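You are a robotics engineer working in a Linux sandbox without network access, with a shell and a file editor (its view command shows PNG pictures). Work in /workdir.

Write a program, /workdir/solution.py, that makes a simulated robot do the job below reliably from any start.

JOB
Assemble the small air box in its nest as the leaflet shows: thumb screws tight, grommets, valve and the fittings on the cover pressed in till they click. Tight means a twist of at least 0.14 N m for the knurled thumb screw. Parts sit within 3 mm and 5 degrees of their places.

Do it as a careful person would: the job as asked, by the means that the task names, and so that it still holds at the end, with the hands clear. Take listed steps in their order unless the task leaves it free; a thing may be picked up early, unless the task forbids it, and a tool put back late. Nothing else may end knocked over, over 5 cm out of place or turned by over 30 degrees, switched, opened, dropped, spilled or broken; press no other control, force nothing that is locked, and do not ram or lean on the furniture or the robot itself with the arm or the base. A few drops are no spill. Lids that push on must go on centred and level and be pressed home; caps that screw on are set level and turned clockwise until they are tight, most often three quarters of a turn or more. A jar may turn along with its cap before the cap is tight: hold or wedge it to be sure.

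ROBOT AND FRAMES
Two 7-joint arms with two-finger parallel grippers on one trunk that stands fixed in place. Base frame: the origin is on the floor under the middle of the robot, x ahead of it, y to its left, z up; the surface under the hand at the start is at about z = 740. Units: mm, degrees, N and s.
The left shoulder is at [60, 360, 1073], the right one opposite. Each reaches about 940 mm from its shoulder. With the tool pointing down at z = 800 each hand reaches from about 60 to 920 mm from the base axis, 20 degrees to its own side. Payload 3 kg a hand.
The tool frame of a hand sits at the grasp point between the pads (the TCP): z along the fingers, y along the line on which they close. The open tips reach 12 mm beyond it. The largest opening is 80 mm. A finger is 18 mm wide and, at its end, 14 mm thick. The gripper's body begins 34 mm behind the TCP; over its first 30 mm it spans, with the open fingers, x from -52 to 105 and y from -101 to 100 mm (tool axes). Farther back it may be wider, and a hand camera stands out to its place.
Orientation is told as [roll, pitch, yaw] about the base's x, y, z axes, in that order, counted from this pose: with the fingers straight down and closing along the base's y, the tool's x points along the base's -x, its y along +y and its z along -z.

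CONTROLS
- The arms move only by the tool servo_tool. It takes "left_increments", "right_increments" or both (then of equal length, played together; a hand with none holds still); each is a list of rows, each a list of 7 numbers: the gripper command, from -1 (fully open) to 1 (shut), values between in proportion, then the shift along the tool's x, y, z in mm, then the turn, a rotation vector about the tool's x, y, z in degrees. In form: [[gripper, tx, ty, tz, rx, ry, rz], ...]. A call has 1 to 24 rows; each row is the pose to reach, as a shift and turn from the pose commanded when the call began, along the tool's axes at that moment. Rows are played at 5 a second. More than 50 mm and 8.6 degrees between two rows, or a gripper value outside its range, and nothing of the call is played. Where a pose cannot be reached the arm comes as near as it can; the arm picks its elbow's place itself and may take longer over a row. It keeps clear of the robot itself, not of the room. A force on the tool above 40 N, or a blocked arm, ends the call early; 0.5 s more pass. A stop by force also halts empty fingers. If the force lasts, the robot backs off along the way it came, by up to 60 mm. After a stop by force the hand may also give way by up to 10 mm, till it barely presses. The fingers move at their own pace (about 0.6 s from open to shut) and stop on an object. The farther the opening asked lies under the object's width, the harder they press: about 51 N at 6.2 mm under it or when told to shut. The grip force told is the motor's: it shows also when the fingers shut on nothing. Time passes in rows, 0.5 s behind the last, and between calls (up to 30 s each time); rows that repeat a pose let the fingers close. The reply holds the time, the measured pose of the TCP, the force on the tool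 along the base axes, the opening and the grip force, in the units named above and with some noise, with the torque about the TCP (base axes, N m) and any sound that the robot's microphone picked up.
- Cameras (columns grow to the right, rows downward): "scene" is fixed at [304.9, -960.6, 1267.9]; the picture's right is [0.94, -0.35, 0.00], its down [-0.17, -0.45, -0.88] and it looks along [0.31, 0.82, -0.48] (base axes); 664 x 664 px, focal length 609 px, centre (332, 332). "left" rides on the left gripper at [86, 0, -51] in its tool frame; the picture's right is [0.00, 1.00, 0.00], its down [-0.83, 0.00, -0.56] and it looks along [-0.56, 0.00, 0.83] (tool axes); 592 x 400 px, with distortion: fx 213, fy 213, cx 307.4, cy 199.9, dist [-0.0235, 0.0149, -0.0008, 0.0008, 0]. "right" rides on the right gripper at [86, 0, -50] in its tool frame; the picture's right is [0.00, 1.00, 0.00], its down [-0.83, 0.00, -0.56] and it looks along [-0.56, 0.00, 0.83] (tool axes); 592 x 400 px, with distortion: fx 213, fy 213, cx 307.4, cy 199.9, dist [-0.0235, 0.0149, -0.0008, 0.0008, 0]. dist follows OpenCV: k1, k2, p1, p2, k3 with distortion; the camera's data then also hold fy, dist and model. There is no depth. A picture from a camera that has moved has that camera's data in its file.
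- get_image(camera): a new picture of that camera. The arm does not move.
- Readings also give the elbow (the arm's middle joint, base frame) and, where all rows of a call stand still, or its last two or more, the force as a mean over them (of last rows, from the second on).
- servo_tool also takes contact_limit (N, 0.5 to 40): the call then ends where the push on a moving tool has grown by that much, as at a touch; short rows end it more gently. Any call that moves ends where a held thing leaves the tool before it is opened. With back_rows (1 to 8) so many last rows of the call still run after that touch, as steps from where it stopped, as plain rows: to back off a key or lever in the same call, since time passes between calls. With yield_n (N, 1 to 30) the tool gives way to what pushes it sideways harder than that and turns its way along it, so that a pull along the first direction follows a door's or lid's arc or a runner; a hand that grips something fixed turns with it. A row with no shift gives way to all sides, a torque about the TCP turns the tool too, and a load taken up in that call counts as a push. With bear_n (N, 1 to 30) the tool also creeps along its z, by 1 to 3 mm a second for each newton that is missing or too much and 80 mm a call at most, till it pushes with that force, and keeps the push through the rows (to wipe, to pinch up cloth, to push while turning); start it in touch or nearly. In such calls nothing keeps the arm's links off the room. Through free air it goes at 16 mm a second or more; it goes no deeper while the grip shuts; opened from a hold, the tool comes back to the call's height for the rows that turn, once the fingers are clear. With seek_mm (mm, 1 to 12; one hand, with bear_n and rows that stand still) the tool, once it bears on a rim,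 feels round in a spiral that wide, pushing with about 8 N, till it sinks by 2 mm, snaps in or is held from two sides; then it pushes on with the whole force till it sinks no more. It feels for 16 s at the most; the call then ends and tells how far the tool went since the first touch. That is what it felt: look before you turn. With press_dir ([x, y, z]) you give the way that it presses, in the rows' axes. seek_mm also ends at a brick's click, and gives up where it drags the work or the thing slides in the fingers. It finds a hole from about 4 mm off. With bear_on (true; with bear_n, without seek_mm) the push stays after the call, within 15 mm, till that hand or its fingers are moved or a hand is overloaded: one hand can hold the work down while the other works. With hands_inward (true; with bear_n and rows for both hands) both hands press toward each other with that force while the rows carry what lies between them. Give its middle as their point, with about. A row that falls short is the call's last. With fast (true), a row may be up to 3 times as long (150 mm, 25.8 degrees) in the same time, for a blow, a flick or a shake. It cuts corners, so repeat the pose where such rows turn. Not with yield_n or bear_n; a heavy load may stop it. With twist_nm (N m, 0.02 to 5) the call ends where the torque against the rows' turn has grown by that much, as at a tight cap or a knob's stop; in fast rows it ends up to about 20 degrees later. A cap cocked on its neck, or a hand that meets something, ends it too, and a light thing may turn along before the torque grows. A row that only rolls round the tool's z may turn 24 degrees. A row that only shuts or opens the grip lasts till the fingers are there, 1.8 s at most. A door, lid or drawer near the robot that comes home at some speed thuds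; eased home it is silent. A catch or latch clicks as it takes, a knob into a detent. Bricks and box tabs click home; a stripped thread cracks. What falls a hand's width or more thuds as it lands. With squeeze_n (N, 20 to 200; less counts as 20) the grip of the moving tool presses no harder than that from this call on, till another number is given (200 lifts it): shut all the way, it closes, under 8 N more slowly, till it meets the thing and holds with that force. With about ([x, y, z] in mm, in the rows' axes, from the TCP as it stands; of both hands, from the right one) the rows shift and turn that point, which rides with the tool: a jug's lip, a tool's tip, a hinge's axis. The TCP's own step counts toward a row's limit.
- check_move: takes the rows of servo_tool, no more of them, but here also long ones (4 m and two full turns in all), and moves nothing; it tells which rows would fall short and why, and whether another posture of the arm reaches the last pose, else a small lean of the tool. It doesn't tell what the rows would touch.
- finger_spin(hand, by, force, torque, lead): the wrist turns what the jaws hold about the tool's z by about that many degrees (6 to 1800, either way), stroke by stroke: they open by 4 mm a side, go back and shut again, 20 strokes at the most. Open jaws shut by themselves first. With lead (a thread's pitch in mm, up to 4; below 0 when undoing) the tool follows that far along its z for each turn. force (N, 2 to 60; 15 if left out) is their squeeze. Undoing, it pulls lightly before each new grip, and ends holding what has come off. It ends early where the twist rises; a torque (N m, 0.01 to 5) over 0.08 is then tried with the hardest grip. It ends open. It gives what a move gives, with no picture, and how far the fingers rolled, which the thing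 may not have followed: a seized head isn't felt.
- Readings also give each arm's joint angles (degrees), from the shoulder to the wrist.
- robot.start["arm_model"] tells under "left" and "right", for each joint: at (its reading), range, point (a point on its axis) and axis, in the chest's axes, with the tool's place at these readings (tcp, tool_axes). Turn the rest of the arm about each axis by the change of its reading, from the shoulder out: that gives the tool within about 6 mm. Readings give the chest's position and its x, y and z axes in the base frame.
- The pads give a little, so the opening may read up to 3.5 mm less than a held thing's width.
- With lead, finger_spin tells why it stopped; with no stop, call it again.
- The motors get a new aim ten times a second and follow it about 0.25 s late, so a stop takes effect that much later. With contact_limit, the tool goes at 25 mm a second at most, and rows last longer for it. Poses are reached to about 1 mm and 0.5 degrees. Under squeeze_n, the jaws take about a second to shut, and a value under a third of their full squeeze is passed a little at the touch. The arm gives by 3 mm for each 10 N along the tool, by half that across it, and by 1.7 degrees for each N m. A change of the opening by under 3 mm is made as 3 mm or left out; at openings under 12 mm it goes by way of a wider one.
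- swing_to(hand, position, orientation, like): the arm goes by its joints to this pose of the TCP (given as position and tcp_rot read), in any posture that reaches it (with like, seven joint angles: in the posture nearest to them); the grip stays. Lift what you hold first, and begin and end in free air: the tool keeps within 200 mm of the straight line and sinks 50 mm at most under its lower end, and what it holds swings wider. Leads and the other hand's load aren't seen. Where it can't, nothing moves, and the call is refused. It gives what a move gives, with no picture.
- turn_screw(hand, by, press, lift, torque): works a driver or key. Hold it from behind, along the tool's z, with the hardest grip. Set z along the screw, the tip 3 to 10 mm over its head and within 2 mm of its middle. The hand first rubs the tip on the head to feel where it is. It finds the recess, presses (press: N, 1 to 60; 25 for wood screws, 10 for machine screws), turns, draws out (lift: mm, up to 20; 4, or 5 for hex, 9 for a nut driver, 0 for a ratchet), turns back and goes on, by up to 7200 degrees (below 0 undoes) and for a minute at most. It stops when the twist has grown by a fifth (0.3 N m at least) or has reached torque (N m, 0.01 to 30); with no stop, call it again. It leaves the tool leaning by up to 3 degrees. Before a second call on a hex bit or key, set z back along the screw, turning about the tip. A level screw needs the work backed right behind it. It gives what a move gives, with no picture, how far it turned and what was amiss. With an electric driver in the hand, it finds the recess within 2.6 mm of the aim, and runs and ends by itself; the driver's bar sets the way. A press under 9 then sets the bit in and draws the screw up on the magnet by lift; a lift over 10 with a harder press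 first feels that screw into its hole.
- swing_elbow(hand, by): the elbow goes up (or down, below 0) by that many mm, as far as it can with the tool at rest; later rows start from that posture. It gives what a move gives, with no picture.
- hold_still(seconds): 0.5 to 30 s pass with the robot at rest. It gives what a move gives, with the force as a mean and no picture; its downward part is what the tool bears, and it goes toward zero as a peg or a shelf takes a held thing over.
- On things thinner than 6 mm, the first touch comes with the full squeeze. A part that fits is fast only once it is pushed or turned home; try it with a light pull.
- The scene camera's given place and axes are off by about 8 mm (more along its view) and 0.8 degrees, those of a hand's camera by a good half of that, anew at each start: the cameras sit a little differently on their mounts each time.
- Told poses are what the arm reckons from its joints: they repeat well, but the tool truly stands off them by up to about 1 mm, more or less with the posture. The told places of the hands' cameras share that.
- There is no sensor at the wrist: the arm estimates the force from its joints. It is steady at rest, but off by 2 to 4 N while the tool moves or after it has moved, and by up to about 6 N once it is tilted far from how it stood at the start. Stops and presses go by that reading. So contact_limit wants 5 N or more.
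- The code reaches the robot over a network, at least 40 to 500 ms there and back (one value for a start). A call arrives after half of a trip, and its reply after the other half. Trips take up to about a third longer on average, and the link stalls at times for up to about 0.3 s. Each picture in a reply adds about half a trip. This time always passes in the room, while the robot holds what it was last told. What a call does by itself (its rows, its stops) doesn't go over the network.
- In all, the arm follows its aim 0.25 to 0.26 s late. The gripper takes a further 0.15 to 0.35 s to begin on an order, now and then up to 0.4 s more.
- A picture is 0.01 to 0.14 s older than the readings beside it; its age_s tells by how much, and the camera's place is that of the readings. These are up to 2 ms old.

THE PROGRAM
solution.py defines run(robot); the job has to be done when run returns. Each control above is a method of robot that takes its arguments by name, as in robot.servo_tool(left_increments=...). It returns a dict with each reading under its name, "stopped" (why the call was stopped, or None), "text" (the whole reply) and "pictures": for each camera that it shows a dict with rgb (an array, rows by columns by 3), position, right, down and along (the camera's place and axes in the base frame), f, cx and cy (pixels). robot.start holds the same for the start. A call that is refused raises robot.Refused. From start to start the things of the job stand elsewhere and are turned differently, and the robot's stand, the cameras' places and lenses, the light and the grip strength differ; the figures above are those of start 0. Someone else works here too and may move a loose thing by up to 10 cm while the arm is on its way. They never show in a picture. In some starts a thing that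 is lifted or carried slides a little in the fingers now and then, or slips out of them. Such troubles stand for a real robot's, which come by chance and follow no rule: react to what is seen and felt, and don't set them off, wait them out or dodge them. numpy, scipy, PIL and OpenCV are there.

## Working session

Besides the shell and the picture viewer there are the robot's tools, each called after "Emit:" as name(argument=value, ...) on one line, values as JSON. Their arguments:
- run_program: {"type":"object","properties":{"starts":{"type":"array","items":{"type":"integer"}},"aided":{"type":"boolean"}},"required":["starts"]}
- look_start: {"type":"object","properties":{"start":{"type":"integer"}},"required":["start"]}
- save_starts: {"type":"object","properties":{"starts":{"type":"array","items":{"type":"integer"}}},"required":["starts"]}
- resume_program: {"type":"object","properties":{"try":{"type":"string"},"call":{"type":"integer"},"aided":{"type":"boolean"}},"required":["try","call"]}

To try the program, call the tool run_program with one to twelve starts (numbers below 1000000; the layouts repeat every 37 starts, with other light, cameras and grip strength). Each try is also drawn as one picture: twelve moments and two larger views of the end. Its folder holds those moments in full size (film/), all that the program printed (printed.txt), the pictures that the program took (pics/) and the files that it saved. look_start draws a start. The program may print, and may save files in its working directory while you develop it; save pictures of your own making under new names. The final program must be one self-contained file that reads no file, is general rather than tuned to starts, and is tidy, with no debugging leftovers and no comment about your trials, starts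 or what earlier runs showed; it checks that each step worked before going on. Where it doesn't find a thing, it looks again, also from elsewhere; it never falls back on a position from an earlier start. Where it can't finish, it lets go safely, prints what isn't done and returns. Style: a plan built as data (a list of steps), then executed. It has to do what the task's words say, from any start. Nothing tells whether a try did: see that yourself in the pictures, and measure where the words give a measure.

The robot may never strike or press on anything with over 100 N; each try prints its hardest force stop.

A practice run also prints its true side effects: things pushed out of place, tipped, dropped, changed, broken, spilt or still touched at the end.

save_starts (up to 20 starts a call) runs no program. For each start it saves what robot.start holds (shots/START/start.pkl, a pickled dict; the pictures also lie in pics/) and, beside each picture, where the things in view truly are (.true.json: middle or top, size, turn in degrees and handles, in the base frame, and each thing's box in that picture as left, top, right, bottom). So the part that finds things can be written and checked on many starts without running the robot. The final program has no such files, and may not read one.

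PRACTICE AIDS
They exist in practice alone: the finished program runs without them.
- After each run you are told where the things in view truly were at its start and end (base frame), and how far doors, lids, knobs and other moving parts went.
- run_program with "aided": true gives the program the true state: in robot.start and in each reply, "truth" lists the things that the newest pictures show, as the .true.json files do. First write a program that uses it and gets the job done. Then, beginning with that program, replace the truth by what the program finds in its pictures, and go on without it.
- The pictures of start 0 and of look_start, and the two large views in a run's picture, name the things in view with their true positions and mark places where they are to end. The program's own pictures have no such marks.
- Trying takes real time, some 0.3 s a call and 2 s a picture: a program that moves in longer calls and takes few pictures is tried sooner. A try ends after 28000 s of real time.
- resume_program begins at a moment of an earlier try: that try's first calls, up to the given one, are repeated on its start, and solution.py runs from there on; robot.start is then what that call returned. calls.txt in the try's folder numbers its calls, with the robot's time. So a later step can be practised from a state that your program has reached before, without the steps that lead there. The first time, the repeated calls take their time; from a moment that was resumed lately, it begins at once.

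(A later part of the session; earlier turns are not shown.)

```bash
cd /workdir && cat src/70_job.py
```

```text
# -------------------------------------------------------------------- the job

@dataclass(frozen=True, eq=False)
class Seat:
    """Where a part goes, in the frame of its base. Heights count from there."""
    kind: str
    base: str
    pose: np.ndarray
    entry: float            # the height at which the part meets the rim of its place
    let_go: float           # the height at which the jaws may open
    push: float = 0         # the force with which it is pushed home
    rest: float = 0         # for parts that click in: the height at which they lie before that


def ring(radius, *angles):
    return [radius * turn(Z, a + b) @ X for a in angles for b in (0, 180)]


# The offsets from its aim at which a part is tried in its place, in rounds with a new look before each.
PECKS = ([0 * X] + ring(1.1, 0, 60, 120), [0 * X] + ring(1.9, 30, 90, 150), ring(0.7, 90) + ring(2.2, 0, 60, 120))


class Job(Bench):
    """Picks parts up and fits them."""

    def __init__(self, robot, wanted):
        super().__init__(robot, wanted)
        self.sore, self.filled, self.done, self.random = [], {}, set(), np.random.default_rng(0)

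    def seated(self, seat, above=0.0):
        return Thing(seat.kind, SHAPES[seat.kind], raised(self.the(seat.base).pose @ seat.pose, above))

    def table_sites(self, kind, arms, choice=None, as_it_is=None):
        """Sites on the bare table where a part can be set down."""
        (x, y), relief = self.the("housing").pose[:2, 3], self.relief()
        return [site(thing, arms, relief, self.sore, choice, HANDLING[kind].rights, price)
                for spot in free_spots(kind, self.arms, relief, (x - 240, x + 100, y - 450, y + 450), 2)
                for thing, price in resting(kind, spot, as_it_is)]

    def stops(self, kind):
        """Pairs of sites for setting a part down and taking it up again: on the table, or in a free hole of the trays."""
        relief = self.relief()
        stops = [(down, site(down.thing, self.arms, relief, self.sore)) for down in self.table_sites(kind, self.arms)]
        for hole, yaw in itertools.product(HANDLING[kind].holes, range(0, 360, 30)):
            seat = Seat(kind, "trays", flat(*hole, yaw), 8, 2)
            thing = self.seated(seat)
            if relief.at(thing.middle, 26) < thing.pose[2, 3] + seat.entry + 2:
                stop = site(thing, self.arms, relief, self.sore)
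                stop.seat = seat
                stops.append((stop, stop))
        return stops

    def way(self, thing, seat, toll=2.0):
        """The moves that take a part to its seat. Without a seat, or from a tight spot, the one that takes it into the open."""
        relief = self.relief()
        start = [site(thing, self.arms, relief, self.sore)]
        ends = [site(self.seated(seat, seat.let_go), self.arms, relief, self.sore)] if seat else self.table_sites(thing.kind, self.arms)
        way = cheapest_way(start, ends)
        if seat and not (way and way[0].price < 3 + toll):
            way = cheapest_way(start, ends, self.stops(thing.kind), toll)
        effort = way[0].effort if way else np.inf
        if effort > 5.5 and not HANDLING[thing.kind].large:
            tight = pinch(thing, self.arms, self.relief(thing), self.sore, self.random)
            if tight.prices.min() + 2.5 < effort:
                return cheapest_way([tight], self.table_sites(thing.kind, self.arms, tight.grasps, thing.pose[:3, :3])) or way
        return way

    def choose(self, seat):
        """The part that is easiest to take to a seat, and an arm for it."""
        relief = self.relief()
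        end = site(self.seated(seat, seat.let_go), self.arms, relief)
        moves = [Move(site(thing, self.arms, relief, self.sore), end) for thing in self.loose(seat.kind)]
        move = min(moves, key=lambda m: min(m.price, m.start.prices.min() + 6, 99) - 3 * m.start.thing.score)
        return move.start.thing, self.arms[move.arm] if move.price < np.inf else self.nearer_arm(move.start.thing.middle)

    def find(self, seat):
        """The part for a seat, seen from close by. One in doubt is taken only if the whole bench shows no better."""
        for _ in range(2):
            for _ in itertools.chain([None], self.search(seat.kind)):
                while self.loose(seat.kind):
                    thing, arm = self.choose(seat)
                    if self.examine(arm, thing):
                        return thing
            self.refuted.clear()
            self.obscure.add(seat.kind)
        raise Setback(f"no {seat.kind} is to be seen")

    def grip(self, arm, kind, width):
        """Closes the jaws on a part. False if they don't meet it at about that width."""
        handling = HANDLING[kind]
        arm.jaws(handling.squash * width, squeeze_n=handling.squeeze)
        return arm.grip_force > 3.5 and arm.opening < width + 2.5 and (handling.squash or arm.opening > width - 4.5)

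    def take(self, move):
        """Grips a part and lifts it."""
        arm, thing = self.arms[move.arm], move.start.thing
        self.travel(arm, raised(move.take, 35), move.opening)
        seen = fit(thing, [arm.look()], self.beside(thing), (5, 3, 2, 1.5), SLIDING, thing)
        if seen.score < 0.15:
            raise Setback(f"the {thing.kind} has moved")
        tool = shifted(move.take, 0.75 * (seen.middle - thing.middle))
        self.sore.append(tool)
        arm.settle(raised(tool, 28))
        if arm.feel(tool) > 2:
            raise Setback(f"the hand met something on its way to the {thing.kind}")
        as_planned = self.grip(arm, thing.kind, move.width)
        if not (as_planned or move.start.pinched and arm.opening > 3 and arm.grip_force > 3.5):
            arm.jaws(move.opening)
            raise Setback(f"the jaws did not close on the {thing.kind} as planned")
        self.things.remove(thing)
        arm.held = thing.at(shifted(inverse(move.grasp), (tool - arm.pose)[2, 3] * arm.pose[2, :3]))
        arm.width, arm.gripped = move.width if as_planned else arm.opening + 1, arm.opening
        arm.heard -= {"snap", "click"}
        arm.move(raised(arm.pose, 35), speed=70)
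        self.check_load(arm, arm.look())
        self.sore.pop()
        return arm

    def check_load(self, arm, view):
        """Measures how the held part lies between the jaws."""
        held = arm.held
        slides = [held.pose] + [shifted(held.pose, d * way) for d in (-3, 3, 7) for way in (Z, -arm.pose[2, :3])] \
            + [twisted(held.pose, turn(Y, a), 7 * Z) for a in (-14, 14)]
        squashes = [1] + [(arm.opening + 1) / arm.width] * bool(8 < arm.opening < arm.width - 2.5)
        fits = [fit(held.at(T), [view.from_tool(squash)], (), (4, 3, 2, 1.5), IN_JAWS, held.at(T))
                for T in slides for squash in squashes]
        best = max(fits, key=lambda t: t.score * (1.2 if t in fits[:len(squashes)] else 1))
        empty = arm.grip_force < 2 or arm.opening < arm.gripped - 3
        if best.score > (0.4 if empty else 0.2):
            arm.held = best
        elif empty or arm.gripped < 3:
            raise Setback(f"the {held.kind} is not in the hand")

    def grasp(self, arm):
        """The grasp that a hand has, as the only choice."""
        return inverse(arm.held.pose)[None], np.array([arm.width]), np.zeros(1)

    def release(self, arm, opening):
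        thing, arm.held = arm.held.at(arm.pose @ arm.held.pose), None
        self.things.append(thing)
        arm.jaws(opening)
        arm.move(raised(arm.pose, 25), speed=70)
        return thing

    def set_down(self, arm, end=None):
        """Sets the held part on the table: at a planned site if that will do, else at the easiest."""
        kind, choice = arm.held.kind, self.grasp(arm)
        sites = [site(end.thing, [arm], self.relief(), self.sore, choice, HANDLING[kind].rights)] if end else []
        if not sites or sites[0].prices.min() > 8:
            sites += self.table_sites(kind, [arm], choice, (arm.pose @ arm.held.pose)[:3, :3])
        best = min(sites, key=lambda s: s.prices.min(), default=None)
        if not best or best.prices.min() == np.inf:
            raise Setback(f"there is no place for the {kind}")
        self.travel(arm, raised(best.tools[0, 0], 14))
        arm.feel(raised(best.tools[0, 0], -2))
        return self.release(arm, best.openings[0, 0])

    def insert(self, arm, seat, base=None):
        """Puts the held part into its place and lets it go. The base is looked at from there, unless it is given."""
        known, hover, hidden = self.the(seat.base), seat.entry + 14, bool(base)
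        target = site(self.seated(seat, seat.let_go), [arm], self.relief(), self.sore, choice=self.grasp(arm))
        if target.prices.min() == np.inf:
            raise Setback(f"the {seat.kind} can't be fitted with this grasp")
        base, home = base or known, inverse(known.pose) @ raised(target.tools[0, 0], -seat.let_go) @ arm.held.pose
        shallow = seat.rest > seat.entry - 4        # its height doesn't tell whether it is in: that has to be felt for

        def tool(above, aside=0 * X):
            return shifted(base.pose @ home @ inverse(arm.held.pose), above * Z + turn(Z, heading(target.tools[0, 0])) @ aside)

        def high():
            return arm.pose[2, 3] - tool(0)[2, 3]

        self.travel(arm, tool(hover))
        for pecks in PECKS:
            for _ in range(3):
                view = arm.look()
                self.check_load(arm, view)
                base = base if hidden else self.sighted(known, [view])
                miss = gap(arm.pose, tool(hover))
                arm.settle(tool(hover))
                if miss[0] < 1.5 and miss[1] < 2:
                    break
            for aside in [0 * X] if shallow else pecks:
                arm.settle(tool(high(), aside))
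                arm.feel(tool(seat.let_go - 1.5, aside))
                if shallow and high() > seat.let_go + 1.5:
                    arm.bear(20, 3, seek_mm=3)
                if high() < seat.let_go + 2 or shallow and "sank" in arm.trouble and high() < seat.entry + 1:
                    return self.release(arm, target.openings[0, 0])
                arm.move(raised(arm.pose, max(seat.entry + 3 - high(), 3)))
            arm.move(tool(hover), speed=70)
        self.sore.append(tool(seat.let_go))
        raise Setback(f"the {seat.kind} does not go in")

    def check_seat(self, arm, thing, seat):
        """Looks how a part lies on its base, and gives the pose that it should have."""
        views = self.look_round(arm, thing.skin[::len(thing.skin) // 30], (140, 180, 230), 3, self.relief(thing))
        base, seen = self.the(seat.base), fit(thing, views, self.beside(thing))
        if seen.score < 0.2:
            raise Setback(f"the {seat.kind} is not in its place")
        thing.pose, symmetry = base.pose @ inverse(self.sighted(base, views).pose) @ seen.pose, HANDLING[seat.kind].symmetry
        return min((self.seated(seat).pose @ flat(0, 0, 0, k * 360 / symmetry) for k in range(symmetry)),
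                   key=lambda pose: gap(pose, thing.pose)[1])

    def align(self, arm, thing, seat):
        """Checks a part that has just been let go. One that nothing guides is gripped again and shifted till it lies true."""
        tool, opening = raised(arm.pose, -25), arm.opening
        for last in (seat.kind not in ("filter", "cover"), False, False, True):
            goal = self.check_seat(arm, thing, seat)
            distance, turned = gap(thing.pose, goal)
            fault = np.linalg.norm((place(goal, thing.shape.skin) - thing.skin)[:, :2], axis=1).max()
            if last or fault < 0.8 or distance > 4 or tilt(thing.pose) > 1.2:
                break
            self.travel(arm, raised(tool, 25), opening)
            arm.settle(raised(tool, 25))
            if arm.feel(tool) > 2 or not self.grip(arm, thing.kind, arm.width):
                arm.jaws(opening)
                raise Setback(f"the {thing.kind} could not be gripped again")
            tool = shifted(twisted(arm.pose, turn(Z, heading(goal) - heading(thing.pose)), thing.pose[:3, 3]),
                           (goal - thing.pose)[:3, 3] * (1, 1, 0))
            arm.move(raised(arm.pose, 1.5))
            arm.settle(raised(tool, 1.5))
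            arm.settle(tool)
            arm.jaws(opening)
            arm.move(raised(tool, 25), speed=70)
        if distance > 2 or turned > (1.5 if thing.shape.radius > 50 else 4):
            raise Setback(f"the {seat.kind} lies {distance:.1f} mm and {turned:.1f} degrees off its place")

    def set_aside(self, thing):
        if self.examine(self.nearer_arm(thing.middle), thing):
            self.carry(thing, None)

    def clear_off(self, thing):
        """Sets aside what lies on a large part."""
        outline = cv2.convexHull(thing.skin[:, :2].astype("f4"))
        for rider in (t for t in self.loose() if t.kind in SMALL):
            if max(cv2.pointPolygonTest(outline, tuple(p[:2]), True) for p in rider.skin[::5]) > 1:
                self.set_aside(rider)

    def make_room(self, thing):
        """Sets aside the nearest loose thing that may be in the way of the hand."""
        def distance(other):
            return np.linalg.norm(other.skin - thing.middle, axis=1).min()

        for other in sorted((t for t in self.loose() if t is not thing and distance(t) < 110), key=distance):
            if self.way(other, None):
                return self.set_aside(other)

    def carry(self, thing, seat):
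        """Takes a part to its seat, by way of the table if one grasp won't do. Gives the arm and the part."""
        for toll in range(2, 14, 2):
            way = self.way(thing, seat, toll)
            if not way:
                if seat:
                    self.make_room(thing)
                raise Setback(f"there was no way to grip the {thing.kind}")
            arm, end = self.arms[way[0].arm], way[0].end
            if seat and len(way) == 1 and not way[0].start.pinched:
                base = None
                if seat.kind in LARGE:      # it will hide its base, so that is looked at first
                    self.travel(arm, raised(way[0].give, 60), 80)
                    base = self.sighted(self.the(seat.base), [arm.look()])
                return arm, self.insert(self.take(way[0]), seat, base)
            thing = self.insert(self.take(way[0]), end.seat) if end.seat else self.set_down(self.take(way[0]), end)
            if not self.examine(self.arms[way[len(way) > 1].arm], thing) and seat:
                raise Setback(f"the {thing.kind} is not where it was set down")
            if not seat:
                return arm, thing
        raise Setback(f"the {thing.kind} does not come to lie as needed")

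    def fit_part(self, seat):
        """Finds a part and puts it in its place."""
        thing = self.find(seat)
        if thing.kind in LARGE:
            self.clear_off(thing)
        arm, thing = self.carry(thing, seat)
        if not seat.push and seat.kind != "screw":
            self.align(arm, thing, seat)
        self.fitted.append(thing)
        self.filled[seat] = thing, arm

    def unfit(self, seat, why):
        """Takes note that a part is not in its place after all."""
        self.fitted.remove(self.filled.pop(seat)[0])
        self.done -= {step for step in self.done if seat in step}
        return Setback(why)

    def upright(self, arm, point, opening, *without):
        """The best pose with the tool straight down at a point."""
        tools, relief = frame(point, turn(Z, np.arange(0, 360, 15)) @ DOWN), self.relief(*without)
        postures, room = arm.chain.solve(np.concatenate([tools, [arm.pose]]))
        prices = relief.crowding(tools, BODY, BODY_GRADES) + relief.crowding(tools, finger_points(opening), FINGER_GRADES) \
            + abs(postures[:-1] - postures[-1]).max(1) / 300 + 5 * (1 - room[:-1] / 40).clip(0) ** 2
        return tools[np.argmin(prices)]

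    def press(self, seat):
        """Pushes a part home with the shut fingertips, harder and harder till it has clicked."""
        (thing, arm), home = self.filled[seat], self.seated(seat)
        top = place(home.pose, (0, 0, thing.shape.skin[:, 2].max()))
        if self.relief(thing).at(top) > top[2]:     # it has since been built over
            return
        tool = self.upright(arm, top + TIP * Z, 0, thing)
        self.travel(arm, raised(tool, seat.entry + 5), 0)
        high = arm.feel(raised(tool, -4)) - 4
        if -3 < high < seat.rest + 3:
            arm.bear(seat.push, 8)
            for pace in (1, 2.5, 4.5) if seat.rest else ():
                if not arm.clicked or arm.pose[2, 3] - tool[2, 3] > 3:
                    arm.bear(15)
                    arm.play([raised(arm.pose, -depth) for depth in np.arange(pace, 16, pace)])
                    arm.bear(8)
            high = arm.pose[2, 3] - tool[2, 3]
        arm.move(raised(tool, 25), speed=70)
        if abs(high) > (3.5 if seat.rest and arm.clicked else 2.4):
            raise self.unfit(seat, f"the {seat.kind} does not sit as deep as it should")
        thing.pose = home.pose

    def over_screw(self, seat):
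        """Brings the open jaws round the head of a screw."""
        (screw, arm), cover = self.filled[seat], self.the("cover")
        head = inverse(cover.pose) @ self.upright(arm, place(screw.pose, (0, 0, 43.5)), 32, screw)
        self.travel(arm, raised(cover.pose @ head, 30), 32)
        head = self.sighted(cover, [arm.look()]).pose @ head
        arm.settle(raised(head, 18))
        if arm.feel(head) > 3:
            raise Setback("the hand met something on its way to a screw")
        return arm

    def run_down(self, seat):
        """Spins a screw in till it bears on the cover."""
        screw = self.filled[seat][0]
        screw.pose = self.seated(seat).pose
        arm = self.over_screw(seat)
        if not self.grip(arm, "screw", 21.3):
            arm.jaws(32)
            raise self.unfit(seat, "a screw does not stand in its hole")
        arm.jaws(32)
        for _ in range(4):
            arm.read(arm.robot.finger_spin(hand=arm.side, by=1800, force=15, torque=0.18, lead=0.8))
            if "twist" in arm.trouble:
                break
        else:
            raise Setback("a screw does not draw tight")
        arm.jaws(32)
        screw.pose = self.seated(seat, -5.5).pose

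    def tighten(self, seat):
        """Gives a screw a last turn with the hardest grip."""
        arm = self.over_screw(seat)
        for _ in range(6):
            start = arm.pose
            arm.jaws(0, squeeze_n=200)
            arm.play([start @ flat(0, 0, 0, a) for a in range(3, 46, 3)], twist_nm=0.3)
            tight = bool(arm.trouble)
            if tight:
                arm.play([arm.pose @ flat(0, 0, 0, a) for a in range(3, 19, 3)])
            arm.jaws(32)
            arm.move(start)
            if tight:
                return
        raise Setback("a screw does not get tight")

    def hands_clear(self):
        for arm in self.arms:
            self.park(arm)

    def recover(self):
        """After a setback: hands up, and what they hold back on the table."""
        for arm in self.arms:
            if arm.held:
                try:
                    arm.play(between(arm.pose, raised(arm.pose, 20), 14))
                    self.check_load(arm, arm.look())
                    self.set_down(arm)
                except Setback:
                    if arm.held:
                        self.last_seen[arm.held.kind], arm.held = place(arm.pose, arm.held.middle), None
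                        self.refuted.clear()
            if arm.pose[2, 3] < TABLE + 160:
                arm.play(between(arm.pose, raised(arm.pose, 30), 14))
```

```bash
cd /workdir && cat src/10_geom.py src/25_parts.py src/40_arm.py src/80_run.py
```

```text
import contextlib
import copy
import functools
import itertools
from collections import Counter
from dataclasses import dataclass
from types import SimpleNamespace

import cv2
import numpy as np
from scipy import ndimage, sparse
from scipy.spatial.transform import Rotation

cv2.setNumThreads(1)

# ------------------------------------------------------------------ geometry

X, Y, Z = np.eye(3)
DOWN = np.diag([-1.0, 1.0, -1.0])       # the tool's axes at roll = pitch = yaw = 0
TABLE = 740.0


def unit(v):
    return v / np.maximum(np.linalg.norm(v, axis=-1, keepdims=True), 1e-9)


def turn(axis, degrees):
    return Rotation.from_rotvec(np.multiply.outer(np.radians(degrees), axis)).as_matrix()


def rotvec(R):
    return Rotation.from_matrix(R).as_rotvec(degrees=True)


def angle(a, b):
    return np.degrees(np.arccos(np.clip(np.sum(unit(a) * unit(b), -1), -1, 1)))


def swing(a, b):
    """The least rotation that takes direction a to direction b."""
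    axis = np.cross(a, b)
    if np.linalg.norm(axis) < 1e-6:
        axis = np.cross(a, X if abs(a[0]) < 0.9 else Y)
    return turn(unit(axis), angle(a, b))


def frame(p=(0, 0, 0), R=np.eye(3)):
    T = np.zeros(np.broadcast_shapes(np.shape(p)[:-1], np.shape(R)[:-2]) + (4, 4))
    T[..., :3, :3], T[..., :3, 3], T[..., 3, 3] = R, p, 1
    return T


def flat(x, y, z, yaw=0.0):
    return frame((x, y, z), turn(Z, yaw))


def inverse(T):
    R = np.swapaxes(T[..., :3, :3], -1, -2)
    return frame(-(R @ T[..., :3, 3:])[..., 0], R)


def place(T, points):
    return np.asarray(points, float) @ T[:3, :3].T + T[:3, 3]


def shifted(T, by):
    return frame(T[..., :3, 3] + by, T[..., :3, :3])


def raised(T, by):
    return shifted(T, by * Z)


def twisted(T, R, about):
    """T turned by R about a point."""
    return frame(about + R @ (T[:3, 3] - about), R @ T[:3, :3])


def heading(T):
    return np.degrees(np.arctan2(T[1, 0], T[0, 0]))


def tilt(T):
    return angle(T[..., :3, 2], Z)


def gap(A, B):
    """Distance and angle between two frames."""
    return np.linalg.norm(A[:3, 3] - B[:3, 3]), np.linalg.norm(rotvec(A[:3, :3].T @ B[:3, :3]))


# --------------------------------------------------------------------- parts
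# A part's z points up once it is fitted, and its origin is the middle of its underside.

SIGNS = (1, -1)
LUGS = [(70 * a, 77.1 * b) for a in SIGNS for b in SIGNS]
EARS = [(-118, -34), (118, -34), (118, 34)]
VALVE_BOSS, BUNG_BOSS, ELBOW_BOSS, SENSOR_BOSS, TUBE = (-55.9, -22.1), (-47.3, 27.6), (-57.6, -23.3), (-12.1, -18.1), (46, 0)


def walls(z0, z1, lx, ly, thick):
    """Four unseen walls inside a rectangle."""
    return [slab(z0, z1, lx - 6, thick, at=(0, s * (ly - thick) / 2), drawn=False) for s in SIGNS] \
        + [slab(z0, z1, thick, ly - 6, at=(s * (lx - thick) / 2, 0), drawn=False) for s in SIGNS]


def housing():
    pieces = [slab(0, 7.7, 282, 150.2, 7, colour="steel"), slab(7.7, 9.5, 178, 118, drawn=False),
              slab(59, 62, 195.7, 135.7, 11.8, solid=False), window(62, 174.5, 114.5, 7),
              rod(9.5, 19.3, 19.3, at=VALVE_BOSS), bore(19.3, 10.9, at=VALVE_BOSS),
              rod(-121, -88, 34, T=ALONG_X, at=(-33, 24)), slab(7.7, 22, 10, 20, at=(-96, -5), drawn=False),
              *walls(9.5, 59, 180, 120, 3), *walls(59, 62, 195.7, 135.7, 10.6)]
    for at in LUGS:
        pieces += [rod(45, 62.2, 17.5, at=at, sides=16), bore(62.2, 4.4, at=at, sides=16),
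                   slab(7.7, 24, 30, 10, at=np.sign(at) * (62, 65.5), drawn=False)]
    for x, y in EARS:
        pieces += [rod(21, 24.8, 29.8, at=(x, y)), bore(24.8, 15.5, at=(x, y)),
                   slab(21, 24.8, 28, 25, at=(np.sign(x) * 104, y), drawn=False),
                   slab(24.8, 36, 13, 25, at=(np.sign(x) * 96.5, y), drawn=False)]
    for x, s in itertools.product((-74, -21.2, -14.8, 30, 74), SIGNS):
        pieces.append(slab(9.5, 33.3, 2.7, 7, at=(x, s * 53.8)))
    return pieces


def cover():
    pieces = [slab(0, 7, 195.6, 135.6, 11.7), slab(7, 22.7, 180, 120, 11, taper=5), rod(22.7, 57.6, 44, at=TUBE),
              bore(57.6, 41.2, at=TUBE), slab(22.7, 31.7, 18.3, 24.1, 2, at=SENSOR_BOSS),
              window(31.7, 9.4, 13.5, deep=14, at=SENSOR_BOSS)]
    for at in LUGS:
        pieces += [rod(0, 10, 17.2, at=at, sides=16), bore(10, 6.1, at=at, sides=16)]
    for at in (BUNG_BOSS, ELBOW_BOSS):
        pieces += [rod(22.7, 31.5, 19, 16, at=at, sides=16), bore(31.5, 11.6, at=at, sides=16)]
    return pieces


def grid():
    pieces = [slab(0, 8.6, 171.1, 111.1, 6.7, solid=False), window(8.6, 164.1, 104.1, 3), slab(0, 9, 164, 10.7),
              *walls(0, 8.6, 171.1, 111.1, 3.5)]
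    for s in SIGNS:
        pieces += [slab(0, 8, 2.5, 104, at=(s * 27.9, 0)), slab(0, 6, 1.8, 104, at=(s * 57.6, 0))]
        pieces += [slab(0, 6, 54, 1.8, at=(s * 55, t * 27.8)) for t in SIGNS]
    return pieces


def trays():
    """The two trays that are screwed down behind the nest, in the housing's frame."""
    pieces = [slab(0, 19.3, 289.7, 95.9, 6, at=(0, 165.3)), slab(0, 12.3, 249.8, 95.7, 6, at=(290, 165.2)),
              window(12.3, 114.3, 3.6, deep=12, at=(231.8, 137.1)), window(12.3, 9.6, 13.6, deep=12, at=(198.2, 183.1)),
              bore(12.3, 13, at=(254, 185), sides=16)]
    for y, row in ((142.3, (15, 15, 15, 8.7, 8.7, 8.7)), (188.3, (11, 6.1, 6.1, 6.1, 6.1, 12.9))):
        pieces += [bore(19.3, d, at=(48 * k - 120, y), sides=16) for k, d in enumerate(row)]
    return pieces


def leaflet():
    """The leaflet on its stand, with some of its printed lines."""
    def strip(y0, y1, z):
        return np.array([(210, y1, z), (-210, y1, z), (-210, y0, z), (210, y0, z)])

    sheet = frame((0, 0, 5.3), turn(X, 60))
    return [Piece(strip(-2.5, 200, 0), strip(149, 153, 262.5), drawn=False), window(0, 420, 297, at=(0, 148.5), T=sheet),
            window(0, 402, 87, at=(0, 51.5), T=sheet), window(0, 160.8, 87, at=(-40.2, 51.5), T=sheet)]


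def room():
    """The back wall and the two cartons at it, in the housing's frame."""
    return [slab(0, 500, 1500, 20, at=(0, 447)), slab(0, 119, 142, 180, T=flat(610.3, 321.5, 0, 93.7), colour="card"),
            slab(0, 85, 130, 200, T=flat(-601.2, 330.8, 0, 83), colour="card")]


SHAPES = {
    "housing": Shape(housing(), 3),
    "trays": Shape(trays(), 4),
    "leaflet": Shape(leaflet(), 10),
    "room": Shape(room(), 25),
    "cover": Shape(cover(), 3),
    "grid": Shape(grid(), 3),
    "filter": Shape([slab(0, 19.9, 167.2, 106.2, 4, colour="paper"), slab(19.9, 22.7, 185.8, 125.7, 7.8, solid=False),
                     window(22.7, 161.8, 103.8, 3), *walls(19.9, 22.7, 185.8, 125.7, 11.5),
                     slab(19.9, 24.4, 110, 50, drawn=False), slab(22.7, 36, 50.9, 10.5)], 3),
    "baffle": Shape([slab(0, 21.4, 2.5, 111.5), slab(13.6, 22, 11.5, 39.2)]),
    "grommet": Shape(lathe((10.1, 13), (18, 21.6)) + [bore(18, 9.1)]),
    "bush": Shape(lathe((17.1, 7.2), (25, 13.4)) + [bore(25, 5.4)]),
    "valve": Shape(lathe((8, 9.2), (18, 15.5)) + [bore(18, 8.5)]),
    "screw": Shape(lathe((16.2, 4.9), (32.6, 11), (43, 21.3))),
    "bung": Shape(lathe((8, 10.5), (10, 19), (21, 15.7))),
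    "straightener": Shape(lathe((13.5, 39.2), (26, 11.9))),
    "cap": Shape(lathe((1.5, 55.1), (12, 51.1), (26.2, 41.3))),
    "elbow": Shape(lathe((8, 10.8), (10, 18.7), (27.5, 15.7), (30.5, 15.7, 10.7))
                   + [rod(0, 25.8, 10.6, T=ALONG_X, at=(-21.9, 0))]),
    "sensor": Shape([slab(0, 11.1, 12.6, 8.6), slab(11.1, 24.1, 26, 18.1), slab(14.5, 23.1, 14.1, 14.1, at=(20, 0), colour="blue")]),
}

# ---------------------------------------------------------------------- arms

class Chain:
    """An arm with its elbow up. A posture is the forearm's bearing and dip and the three angles of the wrist."""

    def __init__(self, start, side):
        model = start["arm_model"][side]
        points, axes, tcp = (np.array(model[key]) for key in ("point", "axis", "tcp"))
        self.shoulder = start["chest position"] + points[1] @ start["chest axes"]
        self.upper, self.fore = np.linalg.norm(points[3] - points[[1, 4]], axis=1)
        self.crank = np.degrees(np.arcsin(np.linalg.norm(np.cross(unit(points[4] - points[3]), axes[4]))))
        self.length, self.offset = abs((tcp - points[5]) @ axes[6]), np.linalg.norm(np.cross(tcp - points[5], axes[6]))
        self.rolls = np.sort(np.sign(axes[6] @ model["tool_axes"][2]) * np.array(model["range"][6]))

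    def solve(self, poses):
        """The postures for tool poses, and about how many degrees each is from a limit (below 0: out of reach)."""
        along = poses[:, :3, 2]
        hub = poses[:, :3, 3] - self.length * along - self.shoulder
        out = unit(hub * (1, 1, 0))
        for _ in range(10):
            wrist = hub - self.offset * out
            span, bearing = np.linalg.norm(wrist, axis=1), np.arctan2(wrist[:, 1], wrist[:, 0])
            corner = np.arccos(np.clip((span ** 2 + self.fore ** 2 - self.upper ** 2) / (2 * span * self.fore), -1, 1))
            dip = corner - np.arcsin(wrist[:, 2] / span) + np.radians(self.crank)
            forearm = np.c_[np.cos(dip) * np.cos(bearing), np.cos(dip) * np.sin(bearing), -np.sin(dip)]
            out = forearm + out * (self.offset * np.cos(dip) / np.hypot(wrist[:, 0], wrist[:, 1]))[:, None]
            out = unit(out - along * np.sum(out * along, 1, keepdims=True))
        bearing, dip, hinge = np.degrees(bearing), np.degrees(dip), np.cross(out, along)[:, None]
        before, after = (hinge @ turn(Z, bearing) @ turn(Y, 90 + dip))[:, 0], (hinge @ poses[:, :3, :3])[:, 0]
        twist, bend, roll = np.degrees([np.arctan2(-before[:, 0], before[:, 1]),
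                                        np.arctan2(np.sum(forearm * out, 1), np.sum(forearm * along, 1)),
                                        np.arctan2(after[:, 0], after[:, 1])])
        roll = (roll - self.rolls.mean() + 180) % 360 + self.rolls.mean() - 180
        room = np.min([roll - self.rolls[0] - 3, self.rolls[1] - 3 - roll, 130 - abs(twist), bend - abs(twist) / 9, 160 - bend,
                       (self.upper + self.fore - 2 - span) / 2, (span - 220) / 2,
                       (np.sign(self.shoulder[1]) * poses[:, 1, 3] + 300) / 4,
                       90 - 30 * np.linalg.norm(hub - self.offset * out - wrist, axis=1)], axis=0)
        return np.c_[bearing, dip, twist, bend, roll], room

    def sweep(self, A, B):
        """Poses from A (left out) to B along the straight way, with the wrist's joints turning evenly."""
        a, b = self.solve(np.array([A, B]))[0]
        for count in itertools.count(int(gap(A, B)[0] / 45) + 1):
            t = np.linspace(0, 1, count + 1)[:, None]
            bearing, dip, twist, bend, roll = (a + (b - a) * t).T
            R = turn(Z, bearing) @ turn(Y, 90 + dip) @ turn(Z, twist) @ turn(Y, bend) @ turn(Z, roll)
            if np.linalg.norm(rotvec(R[1:] @ np.swapaxes(R[:-1], 1, 2)), axis=1).max() < 8 and abs(b - a).max() < 10 * count:
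                return list(frame(A[:3, 3] + (B[:3, 3] - A[:3, 3]) * t, R)[1:])


def between(A, B, mm=45.0, degrees=8.0):
    """Poses from A (left out) to B along the straight way."""
    distance, turned = gap(A, B)
    t = np.linspace(0, 1, int(np.ceil(max(distance / mm, turned / degrees, 1))) + 1)[1:, None]
    way = Rotation.from_rotvec(rotvec(A[:3, :3].T @ B[:3, :3]) * t, degrees=True).as_matrix()
    return list(frame(A[:3, 3] + (B[:3, 3] - A[:3, 3]) * t, A[:3, :3] @ way))


class Setback(Exception):
    """Something did not go as planned."""


class Arm:
    """An arm and its hand. What the hand holds is a thing whose pose is in the tool frame."""

    def __init__(self, robot, side):
        self.robot, self.side, self.chain = robot, side, Chain(robot.start, side)
        self.rig, self.heard = Rig(), set()
        self.held, self.width, self.gripped = None, 0.0, 0.0     # also how wide it is there, and the opening that held it
        self.home = frame((360, np.sign(self.chain.shoulder[1]) * 470, 1010), DOWN)
        self.read(robot.start)
        self.asked, self.first_joints = self.opening, self.joints

    @property
    def pose(self):
        return shifted(self.told, self.rig.offset)

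    @property
    def clicked(self):
        return bool(self.heard & {"snap", "click"})

    def read(self, reply):
        rpy = Rotation.from_euler("xyz", reply[self.side + "_tcp_rot"], degrees=True)
        self.told = frame(reply[self.side + "_position"], rpy.as_matrix() @ DOWN)
        self.opening, self.grip_force, self.torque, self.elbow, self.joints = (
            reply[self.side + key] for key in ("_gripper_width", "_finger_force", "_ft_torque", "_elbow", "_joint angles"))
        self.trouble = reply.get("stopped") or next((key for key in reply if "out of reach" in key), "")
        self.heard |= {word for word in ("snap", "click", "pop") if word in str(reply.get("heard"))}
        self.reply = reply

    def rows(self, poses):
        steps = inverse(self.pose) @ np.array(poses)
        rows = np.c_[np.full(len(steps), 1 - self.asked / 40), steps[:, :3, 3], rotvec(steps[:, :3, :3])]
        return {self.side + "_increments": rows.tolist()}

    def play(self, poses, opening=None, **options):
        """Runs through the poses. False if the arm was stopped or fell short."""
        self.asked = self.asked if opening is None else float(np.clip(opening, 0, 80))
        for first in range(0, len(poses), 24):
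            self.read(self.robot.servo_tool(**self.rows(poses[first:first + 24]), **options))
            if self.trouble:
                return False
        return True

    def follow(self, poses, opening=None):
        """Runs through poses in free air and comes to rest at the last."""
        if not self.play(poses + poses[-1:], opening):
            raise Setback(f"the {self.side} arm stopped: {self.trouble}")

    def move(self, pose, opening=None, speed=150.0):
        self.follow(between(self.pose, pose, speed / 5), opening)

    def settle(self, pose):
        """Goes to a pose close by and takes out what the move leaves over."""
        for _ in range(3):
            if gap(self.pose, pose)[0] > 0.3:
                self.move(pose)

    def feel(self, pose):
        """Goes slowly to a pose below, or till the hand touches something. Tells by how much it stays too high."""
        self.play(between(self.pose, pose, 2.2) + [pose], contact_limit=6)
        return self.pose[2, 3] - pose[2, 3]

    def bear(self, force, rows=6, **options):
        """Pushes straight down with a force."""
        self.play([self.pose] * rows, bear_n=force, press_dir=(-self.pose[2, :3]).tolist(), **options)

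    def raise_elbow(self):
        """The elbow strays sideways over many moves. This brings it back up, with the tool at rest."""
        aside = turn(Z, self.chain.solve(self.pose[None])[0][0, 0]) @ Y
        for _ in range(2):
            if abs((self.elbow - self.chain.shoulder) @ aside) > 45:
                self.read(self.robot.swing_elbow(hand=self.side, by=300))

    def unwind(self):
        """At home: takes the arm back to the kind of posture that it began with."""
        self.read(self.robot.swing_to(hand=self.side, position=self.home[:3, 3].tolist(), orientation=[0, 0, 0],
                                      like=self.first_joints))

    def jaws(self, opening, **options):
        self.play([self.pose], opening, **options)

    def look(self):
        picture = self.robot.get_image(camera=self.side)["pictures"][self.side]
        return View(picture, self.rig, self.told, self.opening)

# ------------------------------------------------------------------- the plan

def steps(seats, *actions):
    return [(action, seat) for seat in seats for action in actions]


GROMMETS = [Seat("grommet", "housing", flat(*ear, 17), entry=7.8, let_go=3, push=30, rest=1.5) for ear in EARS]
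BUSHES = [Seat("bush", "housing", flat(*ear, 18.5), entry=16.9, let_go=7, push=25) for ear in EARS]
BAFFLE = Seat("baffle", "housing", flat(-18, 0, 11), entry=22.3, let_go=1)
VALVE = Seat("valve", "housing", flat(*VALVE_BOSS, 12), entry=7.3, let_go=1, push=30, rest=5.1)
GRID = Seat("grid", "housing", flat(0, 0, 33.7), entry=28.3, let_go=1)
FILTER = Seat("filter", "housing", flat(0, 0, 44), entry=18, let_go=1)
COVER = Seat("cover", "housing", flat(0, 0, 63.1), entry=4.5, let_go=0.5)
SCREWS = [Seat("screw", "cover", flat(*LUGS[k], -0.6), entry=10.6, let_go=4.5) for k in (0, 3, 1, 2)]
FITTINGS = [Seat("bung", "cover", flat(*BUNG_BOSS, 24), entry=7.5, let_go=2, push=30, rest=5.6),
            Seat("elbow", "cover", flat(*ELBOW_BOSS, 24, 180), entry=7.5, let_go=2, push=30, rest=5.6),
            Seat("sensor", "cover", flat(*SENSOR_BOSS, 25.1, -90), entry=6.6, let_go=2, push=30, rest=4.5),
            Seat("straightener", "cover", flat(*TUBE, 43.9), entry=13.7, let_go=2, push=8),
            Seat("cap", "cover", flat(*TUBE, 48.1), entry=9.5, let_go=2, push=30, rest=1.3)]

PLAN = [
    (Job.survey,),
    *steps(GROMMETS + BUSHES, Job.fit_part, Job.press),
    *steps([BAFFLE], Job.fit_part),
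    *steps([VALVE], Job.fit_part, Job.press),
    *steps([GRID, FILTER, COVER], Job.fit_part),
    *steps(SCREWS, Job.fit_part, Job.run_down),
    *steps(SCREWS, Job.tighten),
    *steps(FITTINGS, Job.fit_part, Job.press),
    (Job.hands_clear,),
]
ATTEMPTS = 10


def attempt(job, action, *seat):
    """Carries out a step, or else recovers from the setback. After a pop, all that was pressed in is pressed again."""
    try:
        action(job, *seat)
        job.done.add((action, *seat))
    except (Setback, job.arms[0].robot.Refused) as setback:
        print(f"{action.__name__}: {setback}")
        job.recover()
    for arm in (arm for arm in job.arms if "pop" in arm.heard):
        arm.heard.remove("pop")
        job.done -= {step for step in job.done if Job.press in step}


def run(robot):
    job, tries = Job(robot, Counter(step[1].kind for step in PLAN if Job.fit_part in step)), Counter()
    while (to_do := [step for step in PLAN if step not in job.done]) and tries[to_do[0]] < ATTEMPTS:
        tries[to_do[0]] += 1
        attempt(job, *to_do[0])
    if to_do:
        attempt(job, Job.hands_clear)
        print("Not done:", ", ".join(" ".join([action.__name__] + [s.kind for s in seat]) for action, *seat in to_do[:-1]))
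    else:
        print("The air box is assembled.")
```

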